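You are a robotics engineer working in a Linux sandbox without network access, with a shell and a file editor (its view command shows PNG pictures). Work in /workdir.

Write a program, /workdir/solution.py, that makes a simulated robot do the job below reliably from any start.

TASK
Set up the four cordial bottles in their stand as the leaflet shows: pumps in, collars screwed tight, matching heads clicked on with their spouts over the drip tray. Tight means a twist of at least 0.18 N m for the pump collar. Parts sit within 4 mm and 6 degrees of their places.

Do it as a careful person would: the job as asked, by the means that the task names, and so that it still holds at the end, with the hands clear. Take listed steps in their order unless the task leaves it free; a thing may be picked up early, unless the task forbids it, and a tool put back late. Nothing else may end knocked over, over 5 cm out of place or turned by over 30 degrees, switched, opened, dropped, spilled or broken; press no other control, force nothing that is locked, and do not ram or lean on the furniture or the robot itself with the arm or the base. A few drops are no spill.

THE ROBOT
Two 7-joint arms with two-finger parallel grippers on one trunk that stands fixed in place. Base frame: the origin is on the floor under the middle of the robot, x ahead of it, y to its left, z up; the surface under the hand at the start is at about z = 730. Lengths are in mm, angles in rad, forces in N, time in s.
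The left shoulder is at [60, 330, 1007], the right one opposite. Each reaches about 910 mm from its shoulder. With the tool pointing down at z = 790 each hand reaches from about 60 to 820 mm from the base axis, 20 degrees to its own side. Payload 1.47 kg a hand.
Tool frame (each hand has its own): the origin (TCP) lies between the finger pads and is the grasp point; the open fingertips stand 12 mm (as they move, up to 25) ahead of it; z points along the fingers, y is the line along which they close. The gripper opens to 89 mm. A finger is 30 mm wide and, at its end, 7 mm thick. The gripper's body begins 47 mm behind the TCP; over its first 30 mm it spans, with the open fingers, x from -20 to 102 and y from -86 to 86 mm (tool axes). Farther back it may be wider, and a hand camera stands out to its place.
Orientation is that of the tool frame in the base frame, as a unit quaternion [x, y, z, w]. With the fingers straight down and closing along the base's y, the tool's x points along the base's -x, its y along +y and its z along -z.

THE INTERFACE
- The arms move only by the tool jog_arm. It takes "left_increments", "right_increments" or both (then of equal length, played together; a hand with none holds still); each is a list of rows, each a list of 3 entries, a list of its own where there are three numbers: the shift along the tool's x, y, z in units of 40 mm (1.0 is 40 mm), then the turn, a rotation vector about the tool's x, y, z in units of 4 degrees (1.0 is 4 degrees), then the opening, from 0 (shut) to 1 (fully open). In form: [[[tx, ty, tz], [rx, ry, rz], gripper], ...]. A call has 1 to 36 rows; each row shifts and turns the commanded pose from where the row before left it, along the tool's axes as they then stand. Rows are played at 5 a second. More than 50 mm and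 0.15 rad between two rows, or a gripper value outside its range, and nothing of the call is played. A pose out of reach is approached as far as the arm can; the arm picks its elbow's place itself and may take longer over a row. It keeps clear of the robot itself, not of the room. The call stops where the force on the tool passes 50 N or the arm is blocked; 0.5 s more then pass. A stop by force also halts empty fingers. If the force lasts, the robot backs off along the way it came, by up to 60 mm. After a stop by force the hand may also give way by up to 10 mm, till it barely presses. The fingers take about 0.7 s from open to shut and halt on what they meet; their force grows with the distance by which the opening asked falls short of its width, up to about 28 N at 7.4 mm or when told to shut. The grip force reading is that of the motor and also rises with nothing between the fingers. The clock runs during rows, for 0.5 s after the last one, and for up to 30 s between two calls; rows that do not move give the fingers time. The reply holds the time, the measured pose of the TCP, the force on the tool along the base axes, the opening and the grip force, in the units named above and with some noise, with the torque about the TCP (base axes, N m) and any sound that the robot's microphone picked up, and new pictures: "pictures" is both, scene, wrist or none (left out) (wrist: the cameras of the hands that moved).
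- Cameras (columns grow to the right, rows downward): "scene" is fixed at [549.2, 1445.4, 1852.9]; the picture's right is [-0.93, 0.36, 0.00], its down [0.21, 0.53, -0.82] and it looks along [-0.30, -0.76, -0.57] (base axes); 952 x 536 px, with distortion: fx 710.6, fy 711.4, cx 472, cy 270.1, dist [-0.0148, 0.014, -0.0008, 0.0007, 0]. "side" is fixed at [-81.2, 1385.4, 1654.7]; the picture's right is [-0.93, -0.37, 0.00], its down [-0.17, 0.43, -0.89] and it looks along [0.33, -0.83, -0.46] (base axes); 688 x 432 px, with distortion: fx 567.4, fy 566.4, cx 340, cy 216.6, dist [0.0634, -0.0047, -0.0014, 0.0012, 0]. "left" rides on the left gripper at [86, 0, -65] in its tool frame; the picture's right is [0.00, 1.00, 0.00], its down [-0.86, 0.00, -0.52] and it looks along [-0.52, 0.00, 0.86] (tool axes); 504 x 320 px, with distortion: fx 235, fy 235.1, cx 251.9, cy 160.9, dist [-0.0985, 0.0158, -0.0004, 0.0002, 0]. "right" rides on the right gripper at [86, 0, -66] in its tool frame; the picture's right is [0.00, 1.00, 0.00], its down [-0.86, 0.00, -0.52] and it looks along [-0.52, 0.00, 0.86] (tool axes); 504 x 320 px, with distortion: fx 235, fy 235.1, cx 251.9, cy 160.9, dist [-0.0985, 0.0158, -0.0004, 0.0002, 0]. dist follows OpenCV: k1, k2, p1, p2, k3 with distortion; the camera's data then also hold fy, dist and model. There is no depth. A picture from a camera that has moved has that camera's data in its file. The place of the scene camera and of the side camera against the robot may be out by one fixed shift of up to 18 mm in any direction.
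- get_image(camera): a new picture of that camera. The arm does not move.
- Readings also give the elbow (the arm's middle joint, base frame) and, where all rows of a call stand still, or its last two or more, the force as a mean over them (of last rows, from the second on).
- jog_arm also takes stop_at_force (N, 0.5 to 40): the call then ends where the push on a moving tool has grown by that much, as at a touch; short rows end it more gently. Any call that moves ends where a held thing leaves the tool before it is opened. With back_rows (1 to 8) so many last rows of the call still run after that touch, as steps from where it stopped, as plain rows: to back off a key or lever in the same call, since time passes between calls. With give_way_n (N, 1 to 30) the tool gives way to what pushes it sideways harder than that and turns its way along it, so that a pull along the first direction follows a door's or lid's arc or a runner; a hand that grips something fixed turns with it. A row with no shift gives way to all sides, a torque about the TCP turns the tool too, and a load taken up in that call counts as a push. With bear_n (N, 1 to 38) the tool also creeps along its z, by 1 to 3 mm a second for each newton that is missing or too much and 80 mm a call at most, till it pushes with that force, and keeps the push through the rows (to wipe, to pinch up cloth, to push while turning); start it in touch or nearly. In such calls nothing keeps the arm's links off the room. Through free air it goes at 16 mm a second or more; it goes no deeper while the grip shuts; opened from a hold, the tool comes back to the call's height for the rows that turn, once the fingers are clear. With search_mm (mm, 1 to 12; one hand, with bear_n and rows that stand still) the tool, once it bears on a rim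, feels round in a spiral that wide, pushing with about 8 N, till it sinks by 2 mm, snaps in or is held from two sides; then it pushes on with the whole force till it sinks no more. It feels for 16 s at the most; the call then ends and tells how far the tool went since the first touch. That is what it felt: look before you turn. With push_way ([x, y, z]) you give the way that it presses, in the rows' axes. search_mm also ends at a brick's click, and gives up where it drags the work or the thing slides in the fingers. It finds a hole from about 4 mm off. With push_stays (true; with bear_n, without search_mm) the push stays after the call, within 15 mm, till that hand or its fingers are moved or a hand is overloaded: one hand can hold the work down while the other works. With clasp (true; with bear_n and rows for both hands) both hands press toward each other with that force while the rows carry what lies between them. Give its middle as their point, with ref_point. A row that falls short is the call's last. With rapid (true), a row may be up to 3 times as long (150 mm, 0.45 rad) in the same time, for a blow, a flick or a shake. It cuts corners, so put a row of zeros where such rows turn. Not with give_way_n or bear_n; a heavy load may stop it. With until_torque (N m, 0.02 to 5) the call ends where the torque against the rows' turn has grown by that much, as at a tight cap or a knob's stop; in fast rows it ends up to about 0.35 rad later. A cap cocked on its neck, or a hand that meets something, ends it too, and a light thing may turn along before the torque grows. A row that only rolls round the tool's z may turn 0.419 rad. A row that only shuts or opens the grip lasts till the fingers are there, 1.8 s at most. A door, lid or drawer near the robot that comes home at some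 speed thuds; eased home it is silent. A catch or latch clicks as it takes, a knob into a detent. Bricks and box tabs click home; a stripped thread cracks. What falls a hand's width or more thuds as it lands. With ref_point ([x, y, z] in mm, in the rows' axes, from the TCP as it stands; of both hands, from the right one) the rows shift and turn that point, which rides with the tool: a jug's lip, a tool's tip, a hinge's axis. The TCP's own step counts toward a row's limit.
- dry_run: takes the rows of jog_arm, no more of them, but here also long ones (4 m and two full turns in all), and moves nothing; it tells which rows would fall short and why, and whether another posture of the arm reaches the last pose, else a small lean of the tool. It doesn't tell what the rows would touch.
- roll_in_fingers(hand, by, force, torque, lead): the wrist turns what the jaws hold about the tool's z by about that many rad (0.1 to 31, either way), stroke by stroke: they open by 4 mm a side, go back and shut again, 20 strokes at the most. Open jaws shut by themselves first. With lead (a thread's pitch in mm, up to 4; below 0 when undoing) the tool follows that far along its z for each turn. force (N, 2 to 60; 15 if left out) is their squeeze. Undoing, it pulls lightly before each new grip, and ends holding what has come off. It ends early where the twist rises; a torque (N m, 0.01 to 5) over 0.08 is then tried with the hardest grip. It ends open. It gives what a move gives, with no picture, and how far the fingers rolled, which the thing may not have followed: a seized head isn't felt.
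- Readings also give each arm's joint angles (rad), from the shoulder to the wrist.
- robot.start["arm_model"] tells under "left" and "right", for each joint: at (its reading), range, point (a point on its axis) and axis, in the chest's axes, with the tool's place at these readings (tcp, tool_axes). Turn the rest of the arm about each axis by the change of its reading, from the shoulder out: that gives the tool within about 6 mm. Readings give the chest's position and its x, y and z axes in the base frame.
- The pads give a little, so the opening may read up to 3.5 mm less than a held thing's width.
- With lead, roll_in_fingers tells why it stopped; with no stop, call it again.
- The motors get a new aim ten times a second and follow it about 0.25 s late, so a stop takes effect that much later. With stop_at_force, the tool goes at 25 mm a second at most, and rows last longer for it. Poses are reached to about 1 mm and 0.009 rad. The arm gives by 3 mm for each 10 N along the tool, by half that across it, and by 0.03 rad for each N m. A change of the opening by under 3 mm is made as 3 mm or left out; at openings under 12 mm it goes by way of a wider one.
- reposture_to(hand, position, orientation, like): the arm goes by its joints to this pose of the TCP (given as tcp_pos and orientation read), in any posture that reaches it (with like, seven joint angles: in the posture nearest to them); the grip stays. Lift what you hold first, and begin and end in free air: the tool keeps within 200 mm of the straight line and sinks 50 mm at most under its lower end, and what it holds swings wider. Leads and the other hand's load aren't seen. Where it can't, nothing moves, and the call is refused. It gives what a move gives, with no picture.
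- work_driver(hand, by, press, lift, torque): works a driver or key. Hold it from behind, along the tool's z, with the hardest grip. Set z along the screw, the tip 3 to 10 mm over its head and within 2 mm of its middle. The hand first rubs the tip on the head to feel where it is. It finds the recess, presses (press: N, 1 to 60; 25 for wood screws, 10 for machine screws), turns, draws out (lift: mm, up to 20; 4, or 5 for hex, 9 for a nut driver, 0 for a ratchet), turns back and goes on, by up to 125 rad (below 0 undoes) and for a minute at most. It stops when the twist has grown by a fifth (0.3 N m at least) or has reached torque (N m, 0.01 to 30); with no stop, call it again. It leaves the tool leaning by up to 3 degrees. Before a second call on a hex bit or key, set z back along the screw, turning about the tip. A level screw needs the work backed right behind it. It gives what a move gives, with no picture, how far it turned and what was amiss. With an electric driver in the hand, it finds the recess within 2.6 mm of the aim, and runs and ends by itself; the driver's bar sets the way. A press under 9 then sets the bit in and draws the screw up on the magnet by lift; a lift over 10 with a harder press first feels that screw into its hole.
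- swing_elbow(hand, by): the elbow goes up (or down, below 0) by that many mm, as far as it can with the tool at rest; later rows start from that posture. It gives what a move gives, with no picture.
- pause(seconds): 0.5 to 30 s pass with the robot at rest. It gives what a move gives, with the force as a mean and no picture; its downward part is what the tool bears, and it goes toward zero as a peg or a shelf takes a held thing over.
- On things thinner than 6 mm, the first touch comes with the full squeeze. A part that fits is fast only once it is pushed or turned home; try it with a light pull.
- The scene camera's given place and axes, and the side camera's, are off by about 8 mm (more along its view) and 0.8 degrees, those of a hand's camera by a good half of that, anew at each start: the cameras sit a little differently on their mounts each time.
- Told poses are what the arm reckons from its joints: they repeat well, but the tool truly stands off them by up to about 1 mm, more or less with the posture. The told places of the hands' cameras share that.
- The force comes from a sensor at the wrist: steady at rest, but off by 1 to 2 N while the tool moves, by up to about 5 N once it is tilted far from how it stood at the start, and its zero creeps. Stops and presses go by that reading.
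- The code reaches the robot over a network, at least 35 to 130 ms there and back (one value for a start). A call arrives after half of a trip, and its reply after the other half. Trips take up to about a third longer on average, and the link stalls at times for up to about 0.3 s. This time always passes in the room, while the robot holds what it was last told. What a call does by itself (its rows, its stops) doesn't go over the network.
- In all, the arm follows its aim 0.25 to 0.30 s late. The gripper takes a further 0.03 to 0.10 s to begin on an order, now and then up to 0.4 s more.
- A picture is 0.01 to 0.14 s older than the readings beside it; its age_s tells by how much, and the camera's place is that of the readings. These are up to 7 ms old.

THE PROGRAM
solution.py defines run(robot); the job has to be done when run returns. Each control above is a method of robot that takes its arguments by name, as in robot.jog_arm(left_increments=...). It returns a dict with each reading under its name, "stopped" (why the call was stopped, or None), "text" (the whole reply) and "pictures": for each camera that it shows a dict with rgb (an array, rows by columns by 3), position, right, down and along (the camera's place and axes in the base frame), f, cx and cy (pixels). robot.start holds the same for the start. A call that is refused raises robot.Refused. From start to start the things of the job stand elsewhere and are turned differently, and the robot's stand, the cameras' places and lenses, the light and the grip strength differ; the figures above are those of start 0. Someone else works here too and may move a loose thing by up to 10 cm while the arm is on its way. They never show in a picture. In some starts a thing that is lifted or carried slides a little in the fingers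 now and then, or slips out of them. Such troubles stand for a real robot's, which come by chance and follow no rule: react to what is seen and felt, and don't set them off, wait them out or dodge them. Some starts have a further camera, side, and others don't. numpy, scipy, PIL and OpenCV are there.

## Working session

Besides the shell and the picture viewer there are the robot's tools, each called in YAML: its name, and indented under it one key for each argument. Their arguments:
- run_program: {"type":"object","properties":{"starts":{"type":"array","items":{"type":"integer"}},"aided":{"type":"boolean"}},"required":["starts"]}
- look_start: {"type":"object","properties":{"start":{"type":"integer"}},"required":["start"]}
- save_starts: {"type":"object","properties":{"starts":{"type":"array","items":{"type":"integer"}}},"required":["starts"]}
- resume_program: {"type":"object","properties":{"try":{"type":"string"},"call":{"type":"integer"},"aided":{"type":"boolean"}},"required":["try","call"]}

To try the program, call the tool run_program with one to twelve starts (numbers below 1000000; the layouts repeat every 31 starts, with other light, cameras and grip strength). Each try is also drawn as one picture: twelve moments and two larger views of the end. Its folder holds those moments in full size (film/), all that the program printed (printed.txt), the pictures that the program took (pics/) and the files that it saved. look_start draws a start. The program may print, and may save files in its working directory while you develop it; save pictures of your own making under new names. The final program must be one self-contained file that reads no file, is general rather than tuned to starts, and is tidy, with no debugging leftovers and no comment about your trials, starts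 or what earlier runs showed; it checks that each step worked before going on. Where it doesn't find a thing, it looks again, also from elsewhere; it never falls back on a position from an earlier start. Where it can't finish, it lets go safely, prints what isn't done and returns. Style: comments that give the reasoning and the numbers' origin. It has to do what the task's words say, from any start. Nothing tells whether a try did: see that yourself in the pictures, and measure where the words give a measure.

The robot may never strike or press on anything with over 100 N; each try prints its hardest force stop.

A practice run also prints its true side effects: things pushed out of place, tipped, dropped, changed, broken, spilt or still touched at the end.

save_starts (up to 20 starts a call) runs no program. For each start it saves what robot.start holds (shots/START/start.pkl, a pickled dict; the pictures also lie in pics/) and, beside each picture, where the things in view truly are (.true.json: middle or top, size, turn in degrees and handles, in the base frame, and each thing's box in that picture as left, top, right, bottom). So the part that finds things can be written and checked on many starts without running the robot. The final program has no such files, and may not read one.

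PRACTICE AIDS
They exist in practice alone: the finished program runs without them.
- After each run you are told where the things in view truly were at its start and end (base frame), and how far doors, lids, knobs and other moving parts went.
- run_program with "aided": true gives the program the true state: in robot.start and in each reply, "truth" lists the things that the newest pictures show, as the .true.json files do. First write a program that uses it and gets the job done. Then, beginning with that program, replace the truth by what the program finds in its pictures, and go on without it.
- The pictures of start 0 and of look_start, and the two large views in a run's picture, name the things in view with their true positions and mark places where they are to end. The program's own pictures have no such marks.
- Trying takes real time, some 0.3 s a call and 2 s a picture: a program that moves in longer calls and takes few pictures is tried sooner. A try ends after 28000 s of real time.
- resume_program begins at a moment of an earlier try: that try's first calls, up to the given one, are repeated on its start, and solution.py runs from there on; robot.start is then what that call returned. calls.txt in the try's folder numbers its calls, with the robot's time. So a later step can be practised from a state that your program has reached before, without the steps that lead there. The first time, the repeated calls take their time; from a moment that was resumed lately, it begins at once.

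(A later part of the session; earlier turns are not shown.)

```bash
cd /workdir && cat src/p3_arm.py
```

```text
# ---------------------------------------------------------------- the arms

OPEN, EMPTY = 89.0, 3.0     # the full opening, and less than the thinnest part's width
TOUCH = 6                   # N; the reading is off by up to 2 while the arm moves


class Mishap(Exception):
    """A step did not go as expected. After a new look round it can be tried again."""


class Refusal(Mishap):
    """The robot would not make a move."""


class Arm:
    def __init__(self, robot, readings, side):
        self.robot, self.readings, self.side = robot, readings, side
        model = robot.start["arm_model"][side]
        chest = shift(*readings["chest position"])
        chest[:3, :3] = np.transpose(readings["chest axes"])
        self.zero, self.limits = np.array(model["at"]), np.array(model["range"])
        self.pivots = apply(chest, np.array(model["point"]))
        self.axes = model["axis"] / norm(model["axis"])[:, None] @ chest[:3, :3].T
        self.tool = chest @ shift(*model["tcp"])
        self.tool[:3, :3] @= Rotation.from_matrix(np.transpose(model["tool_axes"])).as_matrix()
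        self.opening = OPEN                 # as last asked for
        self.load = self.grasp = None       # the held thing, and how it was taken
        self.hold = None                    # its pose in the tool frame
        self.mount = self.gain = None       # the camera's pose there, and its white balance

    @property
    def pose(self):
        pose = shift(*self.read("tcp_pos"))
        pose[:3, :3] = Rotation.from_quat(self.read("orientation")).as_matrix()
        return pose

    @property
    def width(self):
        return float(self.read("gripper_width"))

    def read(self, name):
        return np.array(self.readings[f"{self.side}_{name}"])

    def call(self, control, **arguments):
        try:
            reply = getattr(self.robot, control)(**arguments)
        except self.robot.Refused as refusal:
            raise Refusal(f"the {self.side} arm refused a move: {refusal}") from refusal
        self.readings.update(reply)
        if self.load and (self.width < EMPTY or "left the tool" in (reply["stopped"] or "")):
            lost, self.load.pose, self.load = self.load.name, None, None
            raise Mishap(f"the {lost} has slipped out of the fingers")
        if self.load:
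            self.load.pose = self.pose @ self.hold
        return reply

    def jog(self, pose, pace=0.1, **options):
        """A straight line, turning by `pace` rad a row at most. It is reckoned from the measured
        pose, so a move that goes on the way the last one went also takes out the joints' slack."""
        move = to_step(inv(self.pose) @ pose)
        count = int(max(norm(move[:3]) / 20, norm(move[3:]) / pace)) + 1
        step, twist = move[:3] / count, move[3:] / count
        rows = [[(Rotation.from_rotvec(-twist * done).apply(step) / 40).tolist(),
                 (np.degrees(twist) / 4).tolist(), self.opening / OPEN] for done in range(count)]
        return self.call("jog_arm", **{f"{self.side}_increments": rows}, **options)

    def grip(self, opening):
        self.opening = min(float(opening), OPEN)
        self.jog(self.pose)

    def swing(self, pose, joints, splits=3):
        """Go by the joints. The robot refuses a swing that tips a load on the way;
        its two halves tip it less, and a short piece can be jogged."""
        try:
            reply = self.call("reposture_to", hand=self.side, position=pose[:3, 3].tolist(),
                              orientation=Rotation.from_matrix(pose[:3, :3]).as_quat().tolist(),
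                              like=joints.tolist()) if splits >= 0 else self.jog(pose)
        except Refusal:
            if splits < 0:
                raise
            middle = (self.read("joint angles") + joints) / 2
            self.swing(self.forward(middle[None])[0][0], middle, splits - 1)
            return self.swing(pose, joints, splits - 1)
        if reply["stopped"]:
            raise Mishap(f"the {self.side} arm was stopped on its way: {reply['stopped']}")

    def snapshot(self):
        """A picture, and the hand as it stood then."""
        return self.jog(self.pose, pictures="wrist")["pictures"][self.side], self.hand()

    def hand(self):
        return Thing("hand", hand_shape(round(self.width)), pose=self.pose)

    def forward(self, joints):
        """For rows of joint angles the tool's pose, and each joint's point and axis."""
        pose, pivots, axes = np.tile(np.eye(4), (len(joints), 1, 1)), [], []
        for angle, pivot, axis in zip((joints - self.zero).T[..., None, None], self.pivots, self.axes):
            pivots.append(apply(pose, pivot[None])[:, 0])
            axes.append(pose[:, :3, :3] @ axis)
            twist = np.zeros((4, 4))
            twist[:3] = np.c_[np.cross(np.eye(3), axis), np.cross(pivot, axis)]
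            pose = pose @ (np.eye(4) + np.sin(angle) * twist + (1 - np.cos(angle)) * (twist @ twist))
        return pose @ self.tool, np.stack(pivots, 1), np.stack(axes, 1)

    def solve(self, poses, margin=1.0):
        """Joint angles for the poses, and which are in reach with a margin for corrections.
        The third joint stays at zero: that keeps the elbow high and away from the trunk."""
        poses = np.array(poses)
        joints = np.tile([0, 0.1, 0, 1.5, 0, 1.2, 0.0], (len(poses), 1))
        wanted = poses[:, :3, 3] - 200 * poses[:, :3, 2] - self.pivots[0]
        now = self.forward(joints[:1])[0][0, :3, 3] - self.pivots[0]
        joints[:, 0] = (np.arctan2(wanted[:, 1], wanted[:, 0]) - np.arctan2(now[1], now[0])) * self.axes[0, 2]
        free = [0, 1, 3, 4, 5]
        for _ in range(16):
            tool, pivots, axes = self.forward(joints)
            slope = np.dstack([np.cross(axes, tool[:, None, :3, 3] - pivots) / 300,
                               np.cross(axes, tool[:, None, :3, 2])])[:, free]
            miss = np.hstack([(poses - tool)[:, :3, 3] / 300, (poses - tool)[:, :3, 2]])
            step = np.linalg.solve(slope @ np.swapaxes(slope, 1, 2) + 1e-3 * np.eye(5), slope @ miss[..., None])
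            joints[:, free] += np.clip(step[..., 0], -0.3, 0.3)
        joints[:, 6] = np.arctan2((np.cross(tool[:, :3, 0], poses[:, :3, 0]) * axes[:, 6]).sum(1),
                                  (tool[:, :3, 0] * poses[:, :3, 0]).sum(1))
        stretch = norm(pivots[:, 5] - pivots[:, 0])
        slack = norm(pivots[:, 3] - pivots[:, 0]) + norm(pivots[:, 5] - pivots[:, 3]) - stretch
        spare = np.minimum(joints - self.limits[:, 0], self.limits[:, 1] - joints).min(1)
        # Neither at a joint's end, nor stretched out straight, nor folded against the robot.
        return joints, (norm(miss) < 1e-3) & (spare > 0.15 * margin) & (slack > 8 * margin) \
            & (stretch > 215 + 15 * margin) & (pivots[:, 5, 0] > 170 + 20 * margin)


# ---------------------------------------------------------------- the scene

COLOURS = ("teal", "green", "red", "yellow")    # the leaflet's order: mint, lime, cherry, lemon
# Things agree with their pictures by 0.35 to 0.7, in glare or shadow by 0.25. The best
# look-alike on the whole table stays under 0.25, the best at a given place under 0.15.
SEEN, THERE = 0.28, 0.19


def tool_at(x, y, z, yaw, lean=0.0):
    """A tool pose; with a lean above zero the fingers point away from the camera's side."""
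    return shift(x, y, z) @ turn("z", yaw) @ turn("y", -lean) @ DOWN


# Poses above everything on the table that show all of it in reach, from three sides.
LOOKOUTS = {"left": [(400, 120, 1080, 0, -10), (500, 230, 1070, 270), (480, 200, 1080, 90),
                     (400, 420, 1090, 345, -10)],
            "right": [(480, -130, 1060, 270), (480, -180, 1060, 90), (480, -450, 1050, 90),
                      (540, -330, 1050, 30, -10), (400, -420, 1070, 15, -12)]}


class Scene:
    """What is known of the table, and moving and looking about in it."""

    def __init__(self, robot):
        readings = dict(robot.start)
        self.arms = [Arm(robot, readings, side) for side in ("left", "right")]
        self.stand, self.rack = Thing("stand", STAND, "brown"), Thing("pump rack", RACK, "edge")
        self.bottles = {c: Thing(f"{c} bottle", BOTTLE, c) for c in COLOURS}
        self.pumps = [Thing("pump", PUMP, "white") for _ in COLOURS]
        self.collars = [Thing("collar", COLLAR, "black") for _ in COLOURS]
        self.heads = {c: Thing(f"{c} head", HEAD, c) for c in COLOURS}
        self.leaflet = Thing("leaflet", LEAFLET, "white")
        self.things = [self.stand, self.rack, self.leaflet,
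                       *self.bottles.values(), *self.pumps, *self.heads.values(), *self.collars]

    def other_arm(self, arm):
        return self.arms[arm is self.arms[0]]

    def holder(self, thing):
        return next((arm for arm in self.arms if arm.load is thing), None)

    def known(self, *but):
        return [thing for thing in self.things if thing.pose is not None and thing not in but]

    def riders(self, thing):
        return [rider for rider in self.known() if rider.base is thing]

    def move(self, thing, pose):
        """Note a thing's new pose; what sits on it goes along."""
        for rider in self.riders(thing):
            rider.pose = pose @ inv(thing.pose) @ rider.pose
        thing.pose = pose

    # ---- keeping clear

    def obstacles(self, arm):
        return self.known(arm.load) + [self.other_arm(arm).hand()]

    @staticmethod
    def gaps(points, obstacles, far=40.0):
        """For each row of points, its least distance to the obstacles, up to `far`."""
        flat = points.reshape(-1, 3)
        least, low, high = np.full(len(flat), far), flat.min(0) - far, flat.max(0) + far
        for thing in obstacles:
            corners = apply(thing.pose, thing.shape.points)
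            if (corners.min(0) < high).all() and (corners.max(0) > low).all():
                local = apply(inv(thing.pose), flat)
                near = ((local > thing.shape.low - far) & (local < thing.shape.high + far)).all(1)
                least[near] = np.minimum(least[near], thing.shape.gap(local[near]))
        return least.reshape(points.shape[:-1]).min(-1)

    def clearance(self, arm, joints, width, obstacles):
        """The room round the hand and the forearm (55 thick from its middle) in these
        postures. The mats' height is known well, so the fingertips may come closer to it.
        Far to the side of the things there may be a wall."""
        tool, pivots, _ = arm.forward(joints)
        hand = apply(tool, hand_shape(round(width)).skin)
        forearm = np.hstack([np.linspace(pivots[:, 3], pivots[:, 5], 8, axis=1), pivots[:, 5:],
                             apply(tool, np.array([(0, 0, -200), (0, 0, -245)]))])
        sides = [-350, 350] + [thing.middle[1] for thing in self.known()]
        return np.min([self.gaps(hand, obstacles), 4 * (hand[..., 2].min(1) - MAT - 2),
                       self.gaps(forearm, obstacles, 95.0) - 55, forearm[..., 2].min(1) - MAT - 55,
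                       forearm[..., 1].min(1) - min(sides) + 150, max(sides) + 150 - forearm[..., 1].max(1)], 0)

    def room(self, arm, joints):
        """The room round the arm as it is now, and round its load."""
        obstacles = self.obstacles(arm)
        room = self.clearance(arm, joints, arm.width, obstacles)
        if arm.load:
            load = apply(arm.forward(joints)[0] @ arm.hold, arm.load.shape.skin)
            room = np.min([room, self.gaps(load, obstacles), load[..., 2].min(1) - MAT], 0)
        return room

    @staticmethod
    def hidden(point, eyes, obstacles):
        return np.max([thing.nearness(point, eyes, 3) for thing in obstacles], 0) > 1

    def route(self, arm, target, cramped):
        """Postures to swing through, if any. Swings keep 15 mm clear, except near the two ends,
        and going sideways low down costs extra, since things there may have been moved."""
        poses = [target]
        for end in (arm.pose, target):
            inward = (arm.pivots[0] - end[:3, 3]) * (1, 1, 0)
            poses += [raised(raised(end, back, inward / norm(inward)), rise) for back in (0, 60, 130)
                      for rise in np.unique(np.clip(1100 - end[2, 3], 0, (60, 130, 220)))]
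            if cramped:
                poses += [raised(end, far, -end[:3, 2]) for far in (30, 80)]
                poses += [shift(*aside) @ end for far, rise in ((30, 30), (70, 10), (70, 70))
                          for aside in ring(far, rise)[::4]]
        joints, reached = arm.solve(poses, 0.3)
        if not reached[0]:
            raise Mishap(f"a pose is out of the {arm.side} arm's reach")
        nodes = np.vstack([arm.read("joint angles"), joints[reached]])
        marks = hand_shape(round(arm.width)).points[::40]
        if arm.load:
            marks = np.vstack([marks, apply(arm.hold, arm.load.shape.points[::20])])

        def trail(a, b, count):
            return apply(arm.forward(np.linspace(nodes[a], nodes[b], count))[0], marks)

        def cost(a, b):
            points = trail(a, b, 9)
            sideways = norm(np.diff(points[..., :2], axis=0)).mean(1)
            low = ramp(points[..., 2].min(1), 930, 860)
            return 40 + 30 * abs(nodes[a] - nodes[b]).max() + norm(np.diff(points, axis=0)).mean(1).sum() \
                + 1.5 * sideways @ (low[1:] + low[:-1])

        def free(a, b):
            length = norm(np.diff(trail(a, b, 9), axis=0)).max(1).sum()
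            gone = np.linspace(0, length, int(length / 12) + 3)
            needed = np.minimum(15, np.minimum(spare[a] + 0.1 * gone, spare[b] + 0.1 * gone[::-1]))
            return (self.room(arm, np.linspace(nodes[a], nodes[b], len(gone))) > needed).all()

        spare = np.r_[np.minimum(self.room(arm, nodes[:2]) - 3, 6), np.full(len(nodes), 7 if cramped else 15)]
        queue, closed = [(0.0, [0])], set()
        while queue:
            spent, path = heapq.heappop(queue)
            if path[-1] in closed or len(path) > 1 and not free(*path[-2:]):
                continue
            if path[-1] == 1:
                return list(nodes[path[1:]])
            closed.add(path[-1])
            for node in set(range(len(nodes))) - closed:
                heapq.heappush(queue, (spent + cost(path[-1], node), path + [node]))
        return []

    def travel(self, arm, target):
        path = self.route(arm, target, False) or self.route(arm, target, True)
        if not path:
            arm.jog(raised(arm.pose, 30), stop_at_force=TOUCH)      # higher up it may find one next time
            raise Mishap(f"the {arm.side} arm has no free way")
        for pose, joints in zip([*arm.forward(np.array(path))[0][:-1], target], path):
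            arm.swing(pose, joints)

    def park(self, arm):
        """Wait at the last lookout, on the arm's own side."""
        home = tool_at(*LOOKOUTS[arm.side][-1])
        if norm(arm.pose[:3, 3] - home[:3, 3]) > 10:
            self.travel(arm, home)

    # ---- looking

    def view(self, arm, pressed=False):
        """A new view. What the hand holds is checked in it, and then masked out."""
        picture, hand = arm.snapshot()
        view = View(picture, hand.pose @ arm.mount, [hand], arm.gain)
        if arm.load:
            self.check_hold(arm, view, pressed)
            view = View(picture, view.pose, [hand, arm.load], arm.gain)
        return view

    def check_hold(self, arm, view, pressed):
        """Between flat pads a part mostly stays as it is. It may also slide and, once it has been
        `pressed` on something, swivel. The greater the change, the clearer the picture has to be."""
        part = arm.load
        frame, others = part.pose @ arm.grasp.frame, self.obstacles(arm)

        def changed(x, z, swivel=0):
            return shift(*arm.pose[:3, :3] @ (x, 0, z)) @ frame @ turn("y", swivel) @ inv(arm.grasp.frame)

        slides = [(0, z) for z in (3, -3, 6, -6, 9, -9, 13, 18)] + [(x, 0) for x in (3, -3, 6, -6)]
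        cases = [(doubt, (1, 0.2, 0, 0, 0, 0.02), pose)
                 for doubt, pose in zip((0, 0.05), (part.pose, *spun(part, [view], 40)))]
        cases += [(0.03 + 0.01 * abs(x) + 0.006 * abs(z), (0.7, 0.2, 0.7, 0, 0, 0.02), changed(x, z))
                  for x, z in slides]
        cases += [(0.15, (2, 0.2, 2, 0, 0.1, 0.1), changed(0, z, swivel))
                  for z in (0, -5) for swivel in (0, -12, 12) if pressed]
        best, score = part, 0.2
        for doubt, sigma, pose in cases:
            if score + doubt < 0.65:        # no picture matches better than that
                guess = fitted(part.at(pose), [view], frame, sigma, others, 4 * max(sigma[0], 1))
                if (merit := matched(guess, [view], others) - doubt) > score:
                    best, score = guess, merit
        dev_hold(arm, view, part, best, others)  #DEV
        part.pose, arm.hold = best.pose, inv(arm.pose) @ best.pose

    def look_at(self, arm, point, like, apart, pressed):
        """A view of a point of the things `apart`, with the hand turned as nearly as it can be like
        the given pose. The load stays above all that is in the stand, which may have been moved."""
        turns = [shift(*-like[:3, 3]) @ like]
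        turns += [tool_at(0, 0, 0, yaw, lean) for yaw in range(0, 360, 30) for lean in (0, -30)]
        options = list(itertools.product(turns, range(140, 400, 30)))
        poses = np.array([shift(*point) @ turned_by @ shift(*-(arm.mount @ (0, -0.2 * far, far, 1))[:3])
                          for turned_by, far in options])
        joints, reached = arm.solve(poses)
        eyes = (poses @ arm.mount)[:, :3, 3]
        cost = np.array([far + 100 * norm(to_step(inv(like) @ turned_by)[3:]) for turned_by, far in options])
        cost += 300 * (self.hidden(point, eyes, self.known(arm.load, *apart)) | (eyes[:, 2] < point[2] + 100))
        top = max(2 * thing.middle[2] - thing.lowest for thing in [self.stand] + self.riders(self.stand))
        cost += 300 * (apply(poses @ arm.hold, arm.load.shape.points)[..., 2].min(1) < top + 3)
        cost[~reached | (self.room(arm, joints) < 15)] = np.inf
        if cost.min() == np.inf:
            raise Mishap(f"the {arm.side} hand finds no place to look from")
        self.travel(arm, poses[cost.argmin()])
        return self.view(arm, pressed)

    def tour(self, arm):
        """Views from the arm's lookouts. The first tour also calibrates the camera,
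        for which the fingers are shown at several openings."""
        shots, widths = [], []
        for lookout, opening in zip(LOOKOUTS[arm.side], (20, 50, OPEN, OPEN, OPEN)):
            self.travel(arm, tool_at(*lookout))
            if not arm.load:
                arm.grip(opening)
            picture, hand = arm.snapshot()
            shots.append((picture, [hand, arm.load.at(arm.load.pose)] if arm.load else [hand]))
            widths.append(arm.width)

        def views():
            return [View(picture, near[0].pose @ arm.mount, near, arm.gain) for picture, near in shots]

        if arm.mount is None:
            camera = shift(*picture["position"])
            camera[:3, :3] = Rotation.from_matrix(
                np.transpose([picture[axis] for axis in ("right", "down", "along")])).as_matrix()
            arm.mount = inv(hand.pose) @ camera
            arm.gain = white_balance(views())
            arm.mount = calibrate([View(shot[0], arm.mount, [], arm.gain) for shot in shots], widths, arm.mount)
        return views()

    def look_further(self, views):
        """Views from four more places, chosen to show what the things have hidden of the table."""
        points = np.insert(GRID[15:160:6, 35:-40:6], 2, MAT + 10, -1).reshape(-1, 3)

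        def shown(camera, points):      # in the picture, ahead of the fingers and not far off
            x, y, z = apply(inv(camera), points).T
            return (abs(x) < 0.9 * z) & (-0.6 * z < y) & (y < 0) & (z < 520) \
                & ~self.hidden(camera[:3, 3], points, self.known())

        count, more = np.sum([shown(view.pose, points) for view in views], 0), []
        points, count = points[count < 2], count[count < 2]
        for arm in self.arms:
            poses = np.array([tool_at(x, arm.pivots[0, 1] + y, 1040, yaw, -10) for x in (380, 520, 660)
                              for y in (-200, 0, 200) for yaw in range(0, 360, 60)])
            joints, reached = arm.solve(poses)
            poses = poses[reached & (self.room(arm, joints) > 30)]
            shows = np.array([shown(pose @ arm.mount, points) for pose in poses])
            for _ in range(min(len(poses), 2)):
                best = np.argmax(shows @ 0.3 ** count * np.random.uniform(0.5, 1, len(poses)))  # anew each time
                count += shows[best]
                self.travel(arm, poses[best])
                more.append(self.view(arm))
            self.park(arm)
        return more

    def survey(self):
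        """Look over the whole table, check each thing's place and search for the missing."""
        first = self.stand.pose is None
        self.park(self.arms[1])
        tours = {arm: self.tour(arm) for arm in self.arms}
        views = sum(tours.values(), [])
        for things in [self.things[:2], self.things[:2], self.things] if first else []:
            self.take_stock(things, views)
            for arm, tour in tours.items() if self.known(self.leaflet) else ():
                arm.mount = true_up(tour, self.known(self.leaflet), arm.mount)
        self.take_stock(self.things, views)
        if len(self.known()) < len(self.things):
            views += self.look_further(views)
            self.take_stock(self.things, views)
        return views

    def take_stock(self, things, views):
        for thing in things:
            loose = thing.base is not self.stand and not self.holder(thing)
            if thing.pose is not None and loose and not self.refit(thing, views, close=False):
                if len(RESTS[thing.shape]) > 1:
                    thing.pose = thing.base = None
                elif not self.find(thing, views) and thing is self.stand:
                    raise Mishap("the stand is not to be seen")
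        for thing in things:
            if thing.pose is None:
                self.find(thing, views)

    def appraise(self, thing, start, views, close):
        """Fit a thing and what sits on it, from the pose `start` on; gives (agreement, pose).
        Close views come from one side only, so they must be clear to change how a part lies."""
        riders = self.riders(thing)
        others = self.known(thing, *riders, *(arm.load for arm in self.arms))

        def group(pose):
            return [thing.at(pose)] + [rider.at(pose @ inv(thing.pose) @ rider.pose) for rider in riders]

        def slid(sigma, reach, pose=start):
            sights = [(view, group(pose)) for view in views]
            return fit(sights, shift(*thing.at(pose).middle), sigma, others, reach) @ pose

        def judged(measure, pose):
            moved = group(pose)
            return measure(moved, views, others + moved)

        if thing.base:      # it has a mm or two of play
            poses = [slid((1.5, 1.5, 0, 0, 0, 0.03), 4, pose) for pose in (start, *spun(thing, views))]
        elif len(RESTS[thing.shape]) == 1:
            poses = [slid((10, 10, 0, 0, 0, 0.1), reach) for reach in (8, 20)]
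        else:               # a collar's two ends look much the same
            ends = [shift(), shift(z=COLLAR.high[2]) @ turn("y", 180)][:1 + (close and thing.shape is COLLAR)]
            poses = [slid((15, 15, 0, 0, 0, 0.3), 8)] if close else []
            poses += [settle(thing.at(start @ end), views, others).pose for end in ends]
        pose = max(poses, key=lambda pose: len(poses) > 1 and judged(matched, pose) + 0.06 * (pose is poses[0]))
        if close: dev_fit("refit", thing, thing.at(pose), judged(agreement, pose), views, others)  #DEV
        return judged(agreement, pose), pose

    def refit(self, thing, views, close=True):
        """Correct a thing's pose, if the views bear out that it is about there."""
        score, pose = self.appraise(thing, thing.pose, views, close)
        if there := score > (THERE if close and thing is not self.stand else SEEN):
            self.move(thing, pose)
        return there

    def find(self, thing, views):
        """Search the rack, then the table and, for what may have fallen, the stand."""
        riders = self.riders(thing)
        others = self.known(thing, *riders)
        twins = [other for other in others if other.shape is thing.shape]

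        def best(found):
            return max([(0, None)] + [
                (score, pose) for score, pose in found
                if all(norm(thing.at(pose).middle - twin.middle) > 22 for twin in twins)], key=lambda f: f[0])

        score = 0
        if thing.shape is PUMP and self.rack.pose is not None:
            slots = [thing.at(self.rack.pose @ shift(x, 0, 8)) for x in SLOT_X]
            score, pose = best((agreement(slot, views, others), slot.pose) for slot in slots)
            thing.base = self.rack if score > SEEN else None
        for lift in (0, TRAY - 3, POCKET_RIM - 3) if len(RESTS[thing.shape]) > 1 else (0,):
            if score <= SEEN:
                starts = search(thing, riders, views, others, 4 if thing.shape is COLLAR else 1, lift)
                score, pose = best(self.appraise(thing, start, views, False) for start in starts)
                score -= 0.12 * (thing.shape is PUMP)       # a mat's edge can pass for a lying pump
        if score > SEEN:
            self.move(thing, pose)
        return score > SEEN
```

```bash
cd /workdir && cat src/p4_hands.py
```

```text
# ---------------------------------------------------------------- grasping

# The tool's pose in the part's frame; `frame` has y across the pads and z along the part.
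Grasp = collections.namedtuple("Grasp", "cost width pose frame by_foot")
# The tool's pose on a part, and the direction that it comes from and leaves in.
Stance = collections.namedtuple("Stance", "cost arm grasp tool way", defaults=[None] * 4)
NO_STANCE = Stance(np.inf)

# Bands that the pads can take: frame, width, lower and upper end, turns of the hand.
# Parts that lie the wrong way up are taken by the foot, which leaves their top to the other hand.
FOOT = turn("y", 180)
BANDS = {BOTTLE: [(shift(), 52, 85, 114, [0]), (shift(), 52, 62, 91, [0])],
         PUMP: [(shift(), 15, 127, 142, [0]), (FOOT, 16.6, -117, -88, [0])],
         COLLAR: [(shift(), 35.6, 5, 19, [0]), (FOOT, 35.6, -8, 0, [0])],
         HEAD: [(shift(), 25.6, 11, 25, range(10, 360, 20)), (FOOT, 21.5, -7, 0, range(0, 360, 30))],
         STAND: [(shift(y=POCKET_Y), 16, 40, 56, [90, 270]),        # the wall between two pockets, or an end
                 *((shift(x, POCKET_Y), 79, 30, 56, [0, 180]) for x in (-130, 130))],
         RACK: [(shift(), 30, 112, 130, [0])]}
ALIKE = {BOTTLE: 90, PUMP: 20, COLLAR: 15, HEAD: 360, STAND: 360, RACK: 180}    # turns that change nothing
DEPTH = {BOTTLE: 40, PUMP: 122, COLLAR: 48, HEAD: 11}       # from first overlap to the seat
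GAPE = 16           # how much wider than a part the fingers open
HOVER = 65


def cheapest(stances):
    return min(stances, key=lambda stance: stance.cost, default=NO_STANCE)


@functools.lru_cache(None)
def grasps(shape):
    """Ways to hold a shape, plainest first. The hand may lean about the line that it closes
    along, or stand back; the pads' lowest corner never passes the band's lower end."""
    found = []
    for rank, (origin, width, low, high, spins) in enumerate(BANDS[shape]):
        by_foot, half = origin is FOOT, (high - low) / 2
        for spin, lean, back in itertools.product(spins, (0, -15, 15, -30, 30, -45, -60, -75, -90),
                                                  (0,) if by_foot else (0, 3, 6)):
            sine, cosine = np.sin(np.radians(lean)), np.cos(np.radians(lean))
            x = (14.6 - half) * sine        # a pad is 29.2 wide and ends 1.4 short of the tip
            height = low + max(half, half * cosine + (14.6 - abs(x)) * abs(sine))
            frame = origin @ shift(z=height) @ turn("z", spin)
            pose = frame @ tool_at(0, 0, 0, 0, lean) @ shift(-x, 0, 1.4 + half - back - tip_of(width))
            cost = max(lean / 3, -lean / 5) + 1.5 * back + 6 * rank + (shape is HEAD) * (spin % 180 - 90) ** 2 / 150
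            in_pockets = shape is STAND and rank == 0       # which its model leaves out
            if in_pockets or hand_shape(round(width + 4)).gap(apply(inv(pose), shape.skin)).min() > 1:
                found.append(Grasp(cost, width, pose, frame, by_foot))
    return sorted(found, key=lambda grasp: grasp.cost)


class Hands(Scene):
    """Taking things, and bringing them into a hold that suits the place they go to."""

    def __init__(self, robot):
        super().__init__(robot)
        self.spots = []     # where parts have stood level, so that another can be set there

    def stance(self, arm, grasp, part, pose, rise=HOVER, slanted=False, obstacles=None):
        """The best way to have the hand on a part at that pose, with a straight way of
        `rise` to it: from above or, if it may be `slanted`, along the fingers."""
        if obstacles is None:
            obstacles = self.known(part)
        tools = [pose @ turn("z", spin) @ grasp.pose for spin in range(0, 360, ALIKE[part.shape])]
        options = [(tool, UP) for tool in tools if tool[2, 2] < 0.1]
        options += [(tool, -tool[:3, 2]) for tool in tools if slanted and -0.99 < tool[2, 2] < 0.1]
        if not options:
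            return NO_STANCE
        poses = np.array([[raised(tool, h, way) for h in np.linspace(0, rise, 5)] for tool, way in options])
        joints, reached = arm.solve(poses.reshape(-1, 4, 4))
        joints = joints.reshape(-1, 5, 7)
        usable = np.flatnonzero(reached.reshape(-1, 5).all(1) & (np.ptp(joints[..., 6], axis=1) < 1))
        room = np.full(len(options), 12.0)
        for level in range(5):
            if len(usable):
                room[usable] = np.minimum(
                    room[usable], self.clearance(arm, joints[usable, level], min(grasp.width + GAPE, OPEN), obstacles))
                usable = usable[room[usable] > 2.5]
        top = part.at(pose).middle + 0.4 * part.shape.high[2] * max(pose[2, 2], 0) * UP
        cost = (12 - room) ** 2 / 6 + 0.3 * abs(joints[:, 0, 6]) \
            + 10 * self.hidden(top, (poses[:, 3] @ arm.mount)[:, :3, 3], obstacles)
        return cheapest(Stance(cost[i], arm, grasp, *options[i]) for i in usable)

    def placing(self, arm, grasp, part, goal):
        return NO_STANCE if grasp.by_foot else self.stance(arm, grasp, part, goal, DEPTH[part.shape] + 25)

    def plan(self, part, pose, goal=None, detours=True, limit=np.inf):
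        """How to take a part at that pose so that it gets to the goal most simply: straight
        there, or else by way of the table or of the other hand."""
        best = Stance(limit)
        seated = pose[2, 3] > MAT + 4 and tilt_of(pose) < 10
        rise = max(HOVER, seated * (DEPTH.get(part.shape, 0) + 15))
        for grasp, arm in itertools.product(grasps(part.shape), self.arms):
            if grasp.cost + 60 * grasp.by_foot >= best.cost:
                continue
            stance = self.stance(arm, grasp, part, pose, rise, not seated)
            cost = grasp.cost + stance.cost
            if goal is not None and cost < best.cost:
                detour = 60 if grasp.by_foot else 20 if grasp.pose[2, 2] < -0.4 else np.inf
                cost += min(self.placing(arm, grasp, part, goal).cost, detour if detours else np.inf)
            if cost < best.cost:
                best = stance._replace(cost=cost)
        return best if best.arm else NO_STANCE

    def review(self, part, views):
        """Correct a loose part's pose from close views."""
        if part.base:
            self.refit(part.base, views)
        before = part.middle
        if not self.refit(part, views) or norm(part.middle - before) > 8:
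            raise Mishap(f"the {part.name} is not where it was")

    def take(self, part, stance, review):
        """Close the fingers on a part, looking twice on the way. False if the part
        turns out to lie so differently that the grasp has to be chosen anew."""
        _, arm, grasp, tool, way = stance
        planned, views = part.pose, []
        on_part = inv(planned) @ tool
        arm.grip(grasp.width + GAPE)
        self.travel(arm, raised(tool, HOVER, way))
        for height in (28, 0):
            views.append(self.view(arm))
            review(part, views)
            aim = part.pose @ on_part
            if norm(to_step(inv(tool) @ aim) * (1, 1, 1, 70, 70, 40)) > 8:
                arm.jog(raised(tool, HOVER, way))
                return False
            arm.jog(raised(aim, height, way), stop_at_force=TOUCH)
            if norm((arm.pose - raised(aim, height, way))[:3, 3]) > 3.5:
                arm.jog(raised(tool, HOVER, way))
                raise Mishap(f"the fingers met something on their way to the {part.name}")
        arm.grip(0)
        if abs(arm.width - grasp.width) > 3:
            arm.grip(0)         # the fingers start late now and then
        if abs(arm.width - grasp.width) > 3:
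            arm.grip(max(arm.width, grasp.width) + GAPE)
            arm.jog(raised(aim, HOVER, way))
            raise Mishap(f"the fingers did not close on the {part.name}")
        # The pads have centred and squared the part; in the other ways it is as last seen.
        arm.hold = from_step(to_step(inv(arm.pose) @ aim) * (1, 0, 1, 0, 1, 0)) @ inv(grasp.pose)
        arm.load, arm.grasp, part.base = part, grasp, None
        return True

    @staticmethod
    def let_go(arm, way=UP):
        """Open and draw back till the fingers are clear of the part; a bottle's top is up to 80 above them."""
        bottle, arm.load = arm.load and arm.load.shape is BOTTLE, None
        arm.grip(arm.grasp.width + GAPE)
        arm.jog(raised(arm.pose, 90 if bottle else 40, way))

    def slide(self, thing, goal):
        """Draw the stand, or the rack with its mat, a little way along the table."""
        for _ in range(3):
            around = self.known(thing, *self.riders(thing))
            stances = (self.stance(arm, grasp, thing, thing.pose) for grasp in grasps(thing.shape)
                       for arm in self.arms if self.stance(arm, grasp, thing, goal, obstacles=around).arm)
            stance = cheapest(itertools.islice((stance for stance in stances if stance.arm), 4))
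            if stance.arm:
                self.park(self.other_arm(stance.arm))
                if self.take(thing, stance, self.review):
                    stance.arm.load = None      # it is never lifted
                    stance.arm.jog(goal @ inv(thing.pose) @ stance.arm.pose, stop_at_force=20)
                    self.let_go(stance.arm)
                    self.move(thing, goal)
                    self.survey()
                    return

    def pick(self, part, goal):
        for _ in range(4):
            stance = self.plan(part, part.pose, goal)
            if not stance.arm:
                break
            arm = stance.arm
            self.park(self.other_arm(arm))
            if self.take(part, stance, self.review):
                part.lay = part.pose
                seated = part.pose[2, 3] > MAT + 4 and tilt_of(part.pose) < 10
                if abs(part.pose[2, :3]).max() > 0.999 and part.lowest < MAT + 2:
                    self.spots.append(np.r_[(part.pose @ (0, 0, part.shape.high[2] / 2, 1))[:2], part.lowest])
                if arm.jog(raised(arm.pose, max(HOVER, seated * (DEPTH[part.shape] + 15)), stance.way))["stopped"]:
                    raise Mishap(f"lifting the {part.name} failed")
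                self.view(arm)
                return
        raise Mishap(f"no hand can get at the {part.name}")

    def set_down(self, arm, goal, more=()):
        """Stand the held part on a free spot, or a pump in the rack, or leave it at one of
        `more` poses, so that it can go to the goal from there."""
        part, best = arm.load, NO_STANCE
        if part.shape is PUMP and self.rack.pose is not None:
            base, rise, poses = self.rack, DEPTH[PUMP] + 25, [self.rack.pose @ shift(x, 0, 8) for x in SLOT_X]
        else:
            base, rise, poses = None, HOVER, [shift(*spot) @ turn("z", yaw_of(self.stand.pose) + yaw)
                                              for spot in self.spots for yaw in range(0, ALIKE[part.shape], 45)]
        poses = [pose for pose in poses if self.gaps(apply(pose, part.shape.skin)[None], self.known(part, base)) > 20]
        for pose in [*poses, *more]:
            if best.cost > 4:
                stance = self.stance(arm, arm.grasp, part, pose, rise)
                if stance.cost < best.cost:
                    onward = min(self.plan(part, pose, goal, False, min(best.cost - stance.cost, 20)).cost, 50)
                    best = cheapest([best, stance._replace(cost=stance.cost + onward)])
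        if not best.arm:
            raise Mishap(f"there is no place to set the {part.name} down")
        self.park(self.other_arm(arm))
        self.travel(arm, raised(best.tool, rise))
        self.view(arm)
        tool = best.tool @ inv(arm.grasp.pose) @ inv(arm.hold)
        arm.jog(raised(tool, rise - 20))
        arm.jog(raised(tool, -8), stop_at_force=TOUCH / 2)
        if arm.pose[2, 3] > tool[2, 3] + 15:
            arm.jog(raised(tool, rise))
            raise Mishap(f"something is in the way of setting the {part.name} down")
        self.let_go(arm)
        part.pose, part.base = best.tool @ inv(arm.grasp.pose), base

    def hand_over(self, giver, goal):
        """Hold the part out level between the two arms, for the other hand to take its top."""
        part, taker, best, offer = giver.load, self.other_arm(giver), NO_STANCE, None
        toward = turn("x", -90 if giver.side == "right" else 90)
        poses = np.array([shift(x, 0, 1040) @ toward @ turn("z", roll) @ inv(giver.hold)
                          for x in (420, 500) for roll in range(0, 360, 30)])
        joints, reached = giver.solve(poses)
        for tool in poses[reached & (self.room(giver, joints) > 15)]:
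            obstacles = self.known(part) + [giver.hand().at(tool)]
            for grasp in grasps(part.shape):
                if grasp.cost < min(best.cost, 10) and grasp.pose[2, 2] < -0.99:
                    stance = self.stance(taker, grasp, part, tool @ giver.hold, HOVER, True, obstacles)
                    if grasp.cost + stance.cost < best.cost:
                        best, offer = stance._replace(cost=grasp.cost + stance.cost), tool
        if not best.arm:
            raise Mishap(f"the hands cannot pass the {part.name}")

        def review(part, views):
            others = self.known(part) + [giver.hand()]
            seen = fitted(part, views, shift(*part.middle), [2] * 3 + [0.02] * 3, others)
            dev_fit("offer", part, seen, [agreement(seen, views, others)], views, others)  #DEV
            part.pose = seen.pose

        self.park(taker)
        self.travel(giver, offer)
        self.view(giver)
        if self.take(part, best._replace(way=-best.tool[:3, 2]), review):
            self.let_go(giver, -giver.pose[:3, 2])
            self.park(giver)
            self.view(taker)

    def fetch(self, part, goal):
        """Get a part into a hand that can set it at the goal, and give the stance for that."""
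        for _ in range(8):
            arm = self.holder(part)
            if arm is None:
                self.pick(part, goal)
            elif arm.grasp.by_foot:
                self.hand_over(arm, goal)
            else:
                stance = self.placing(arm, arm.grasp._replace(pose=inv(arm.hold)), part, goal)
                if stance.arm:
                    return stance
                self.set_down(arm, goal)
        raise Mishap(f"the {part.name} could not be got into a good hold")
```

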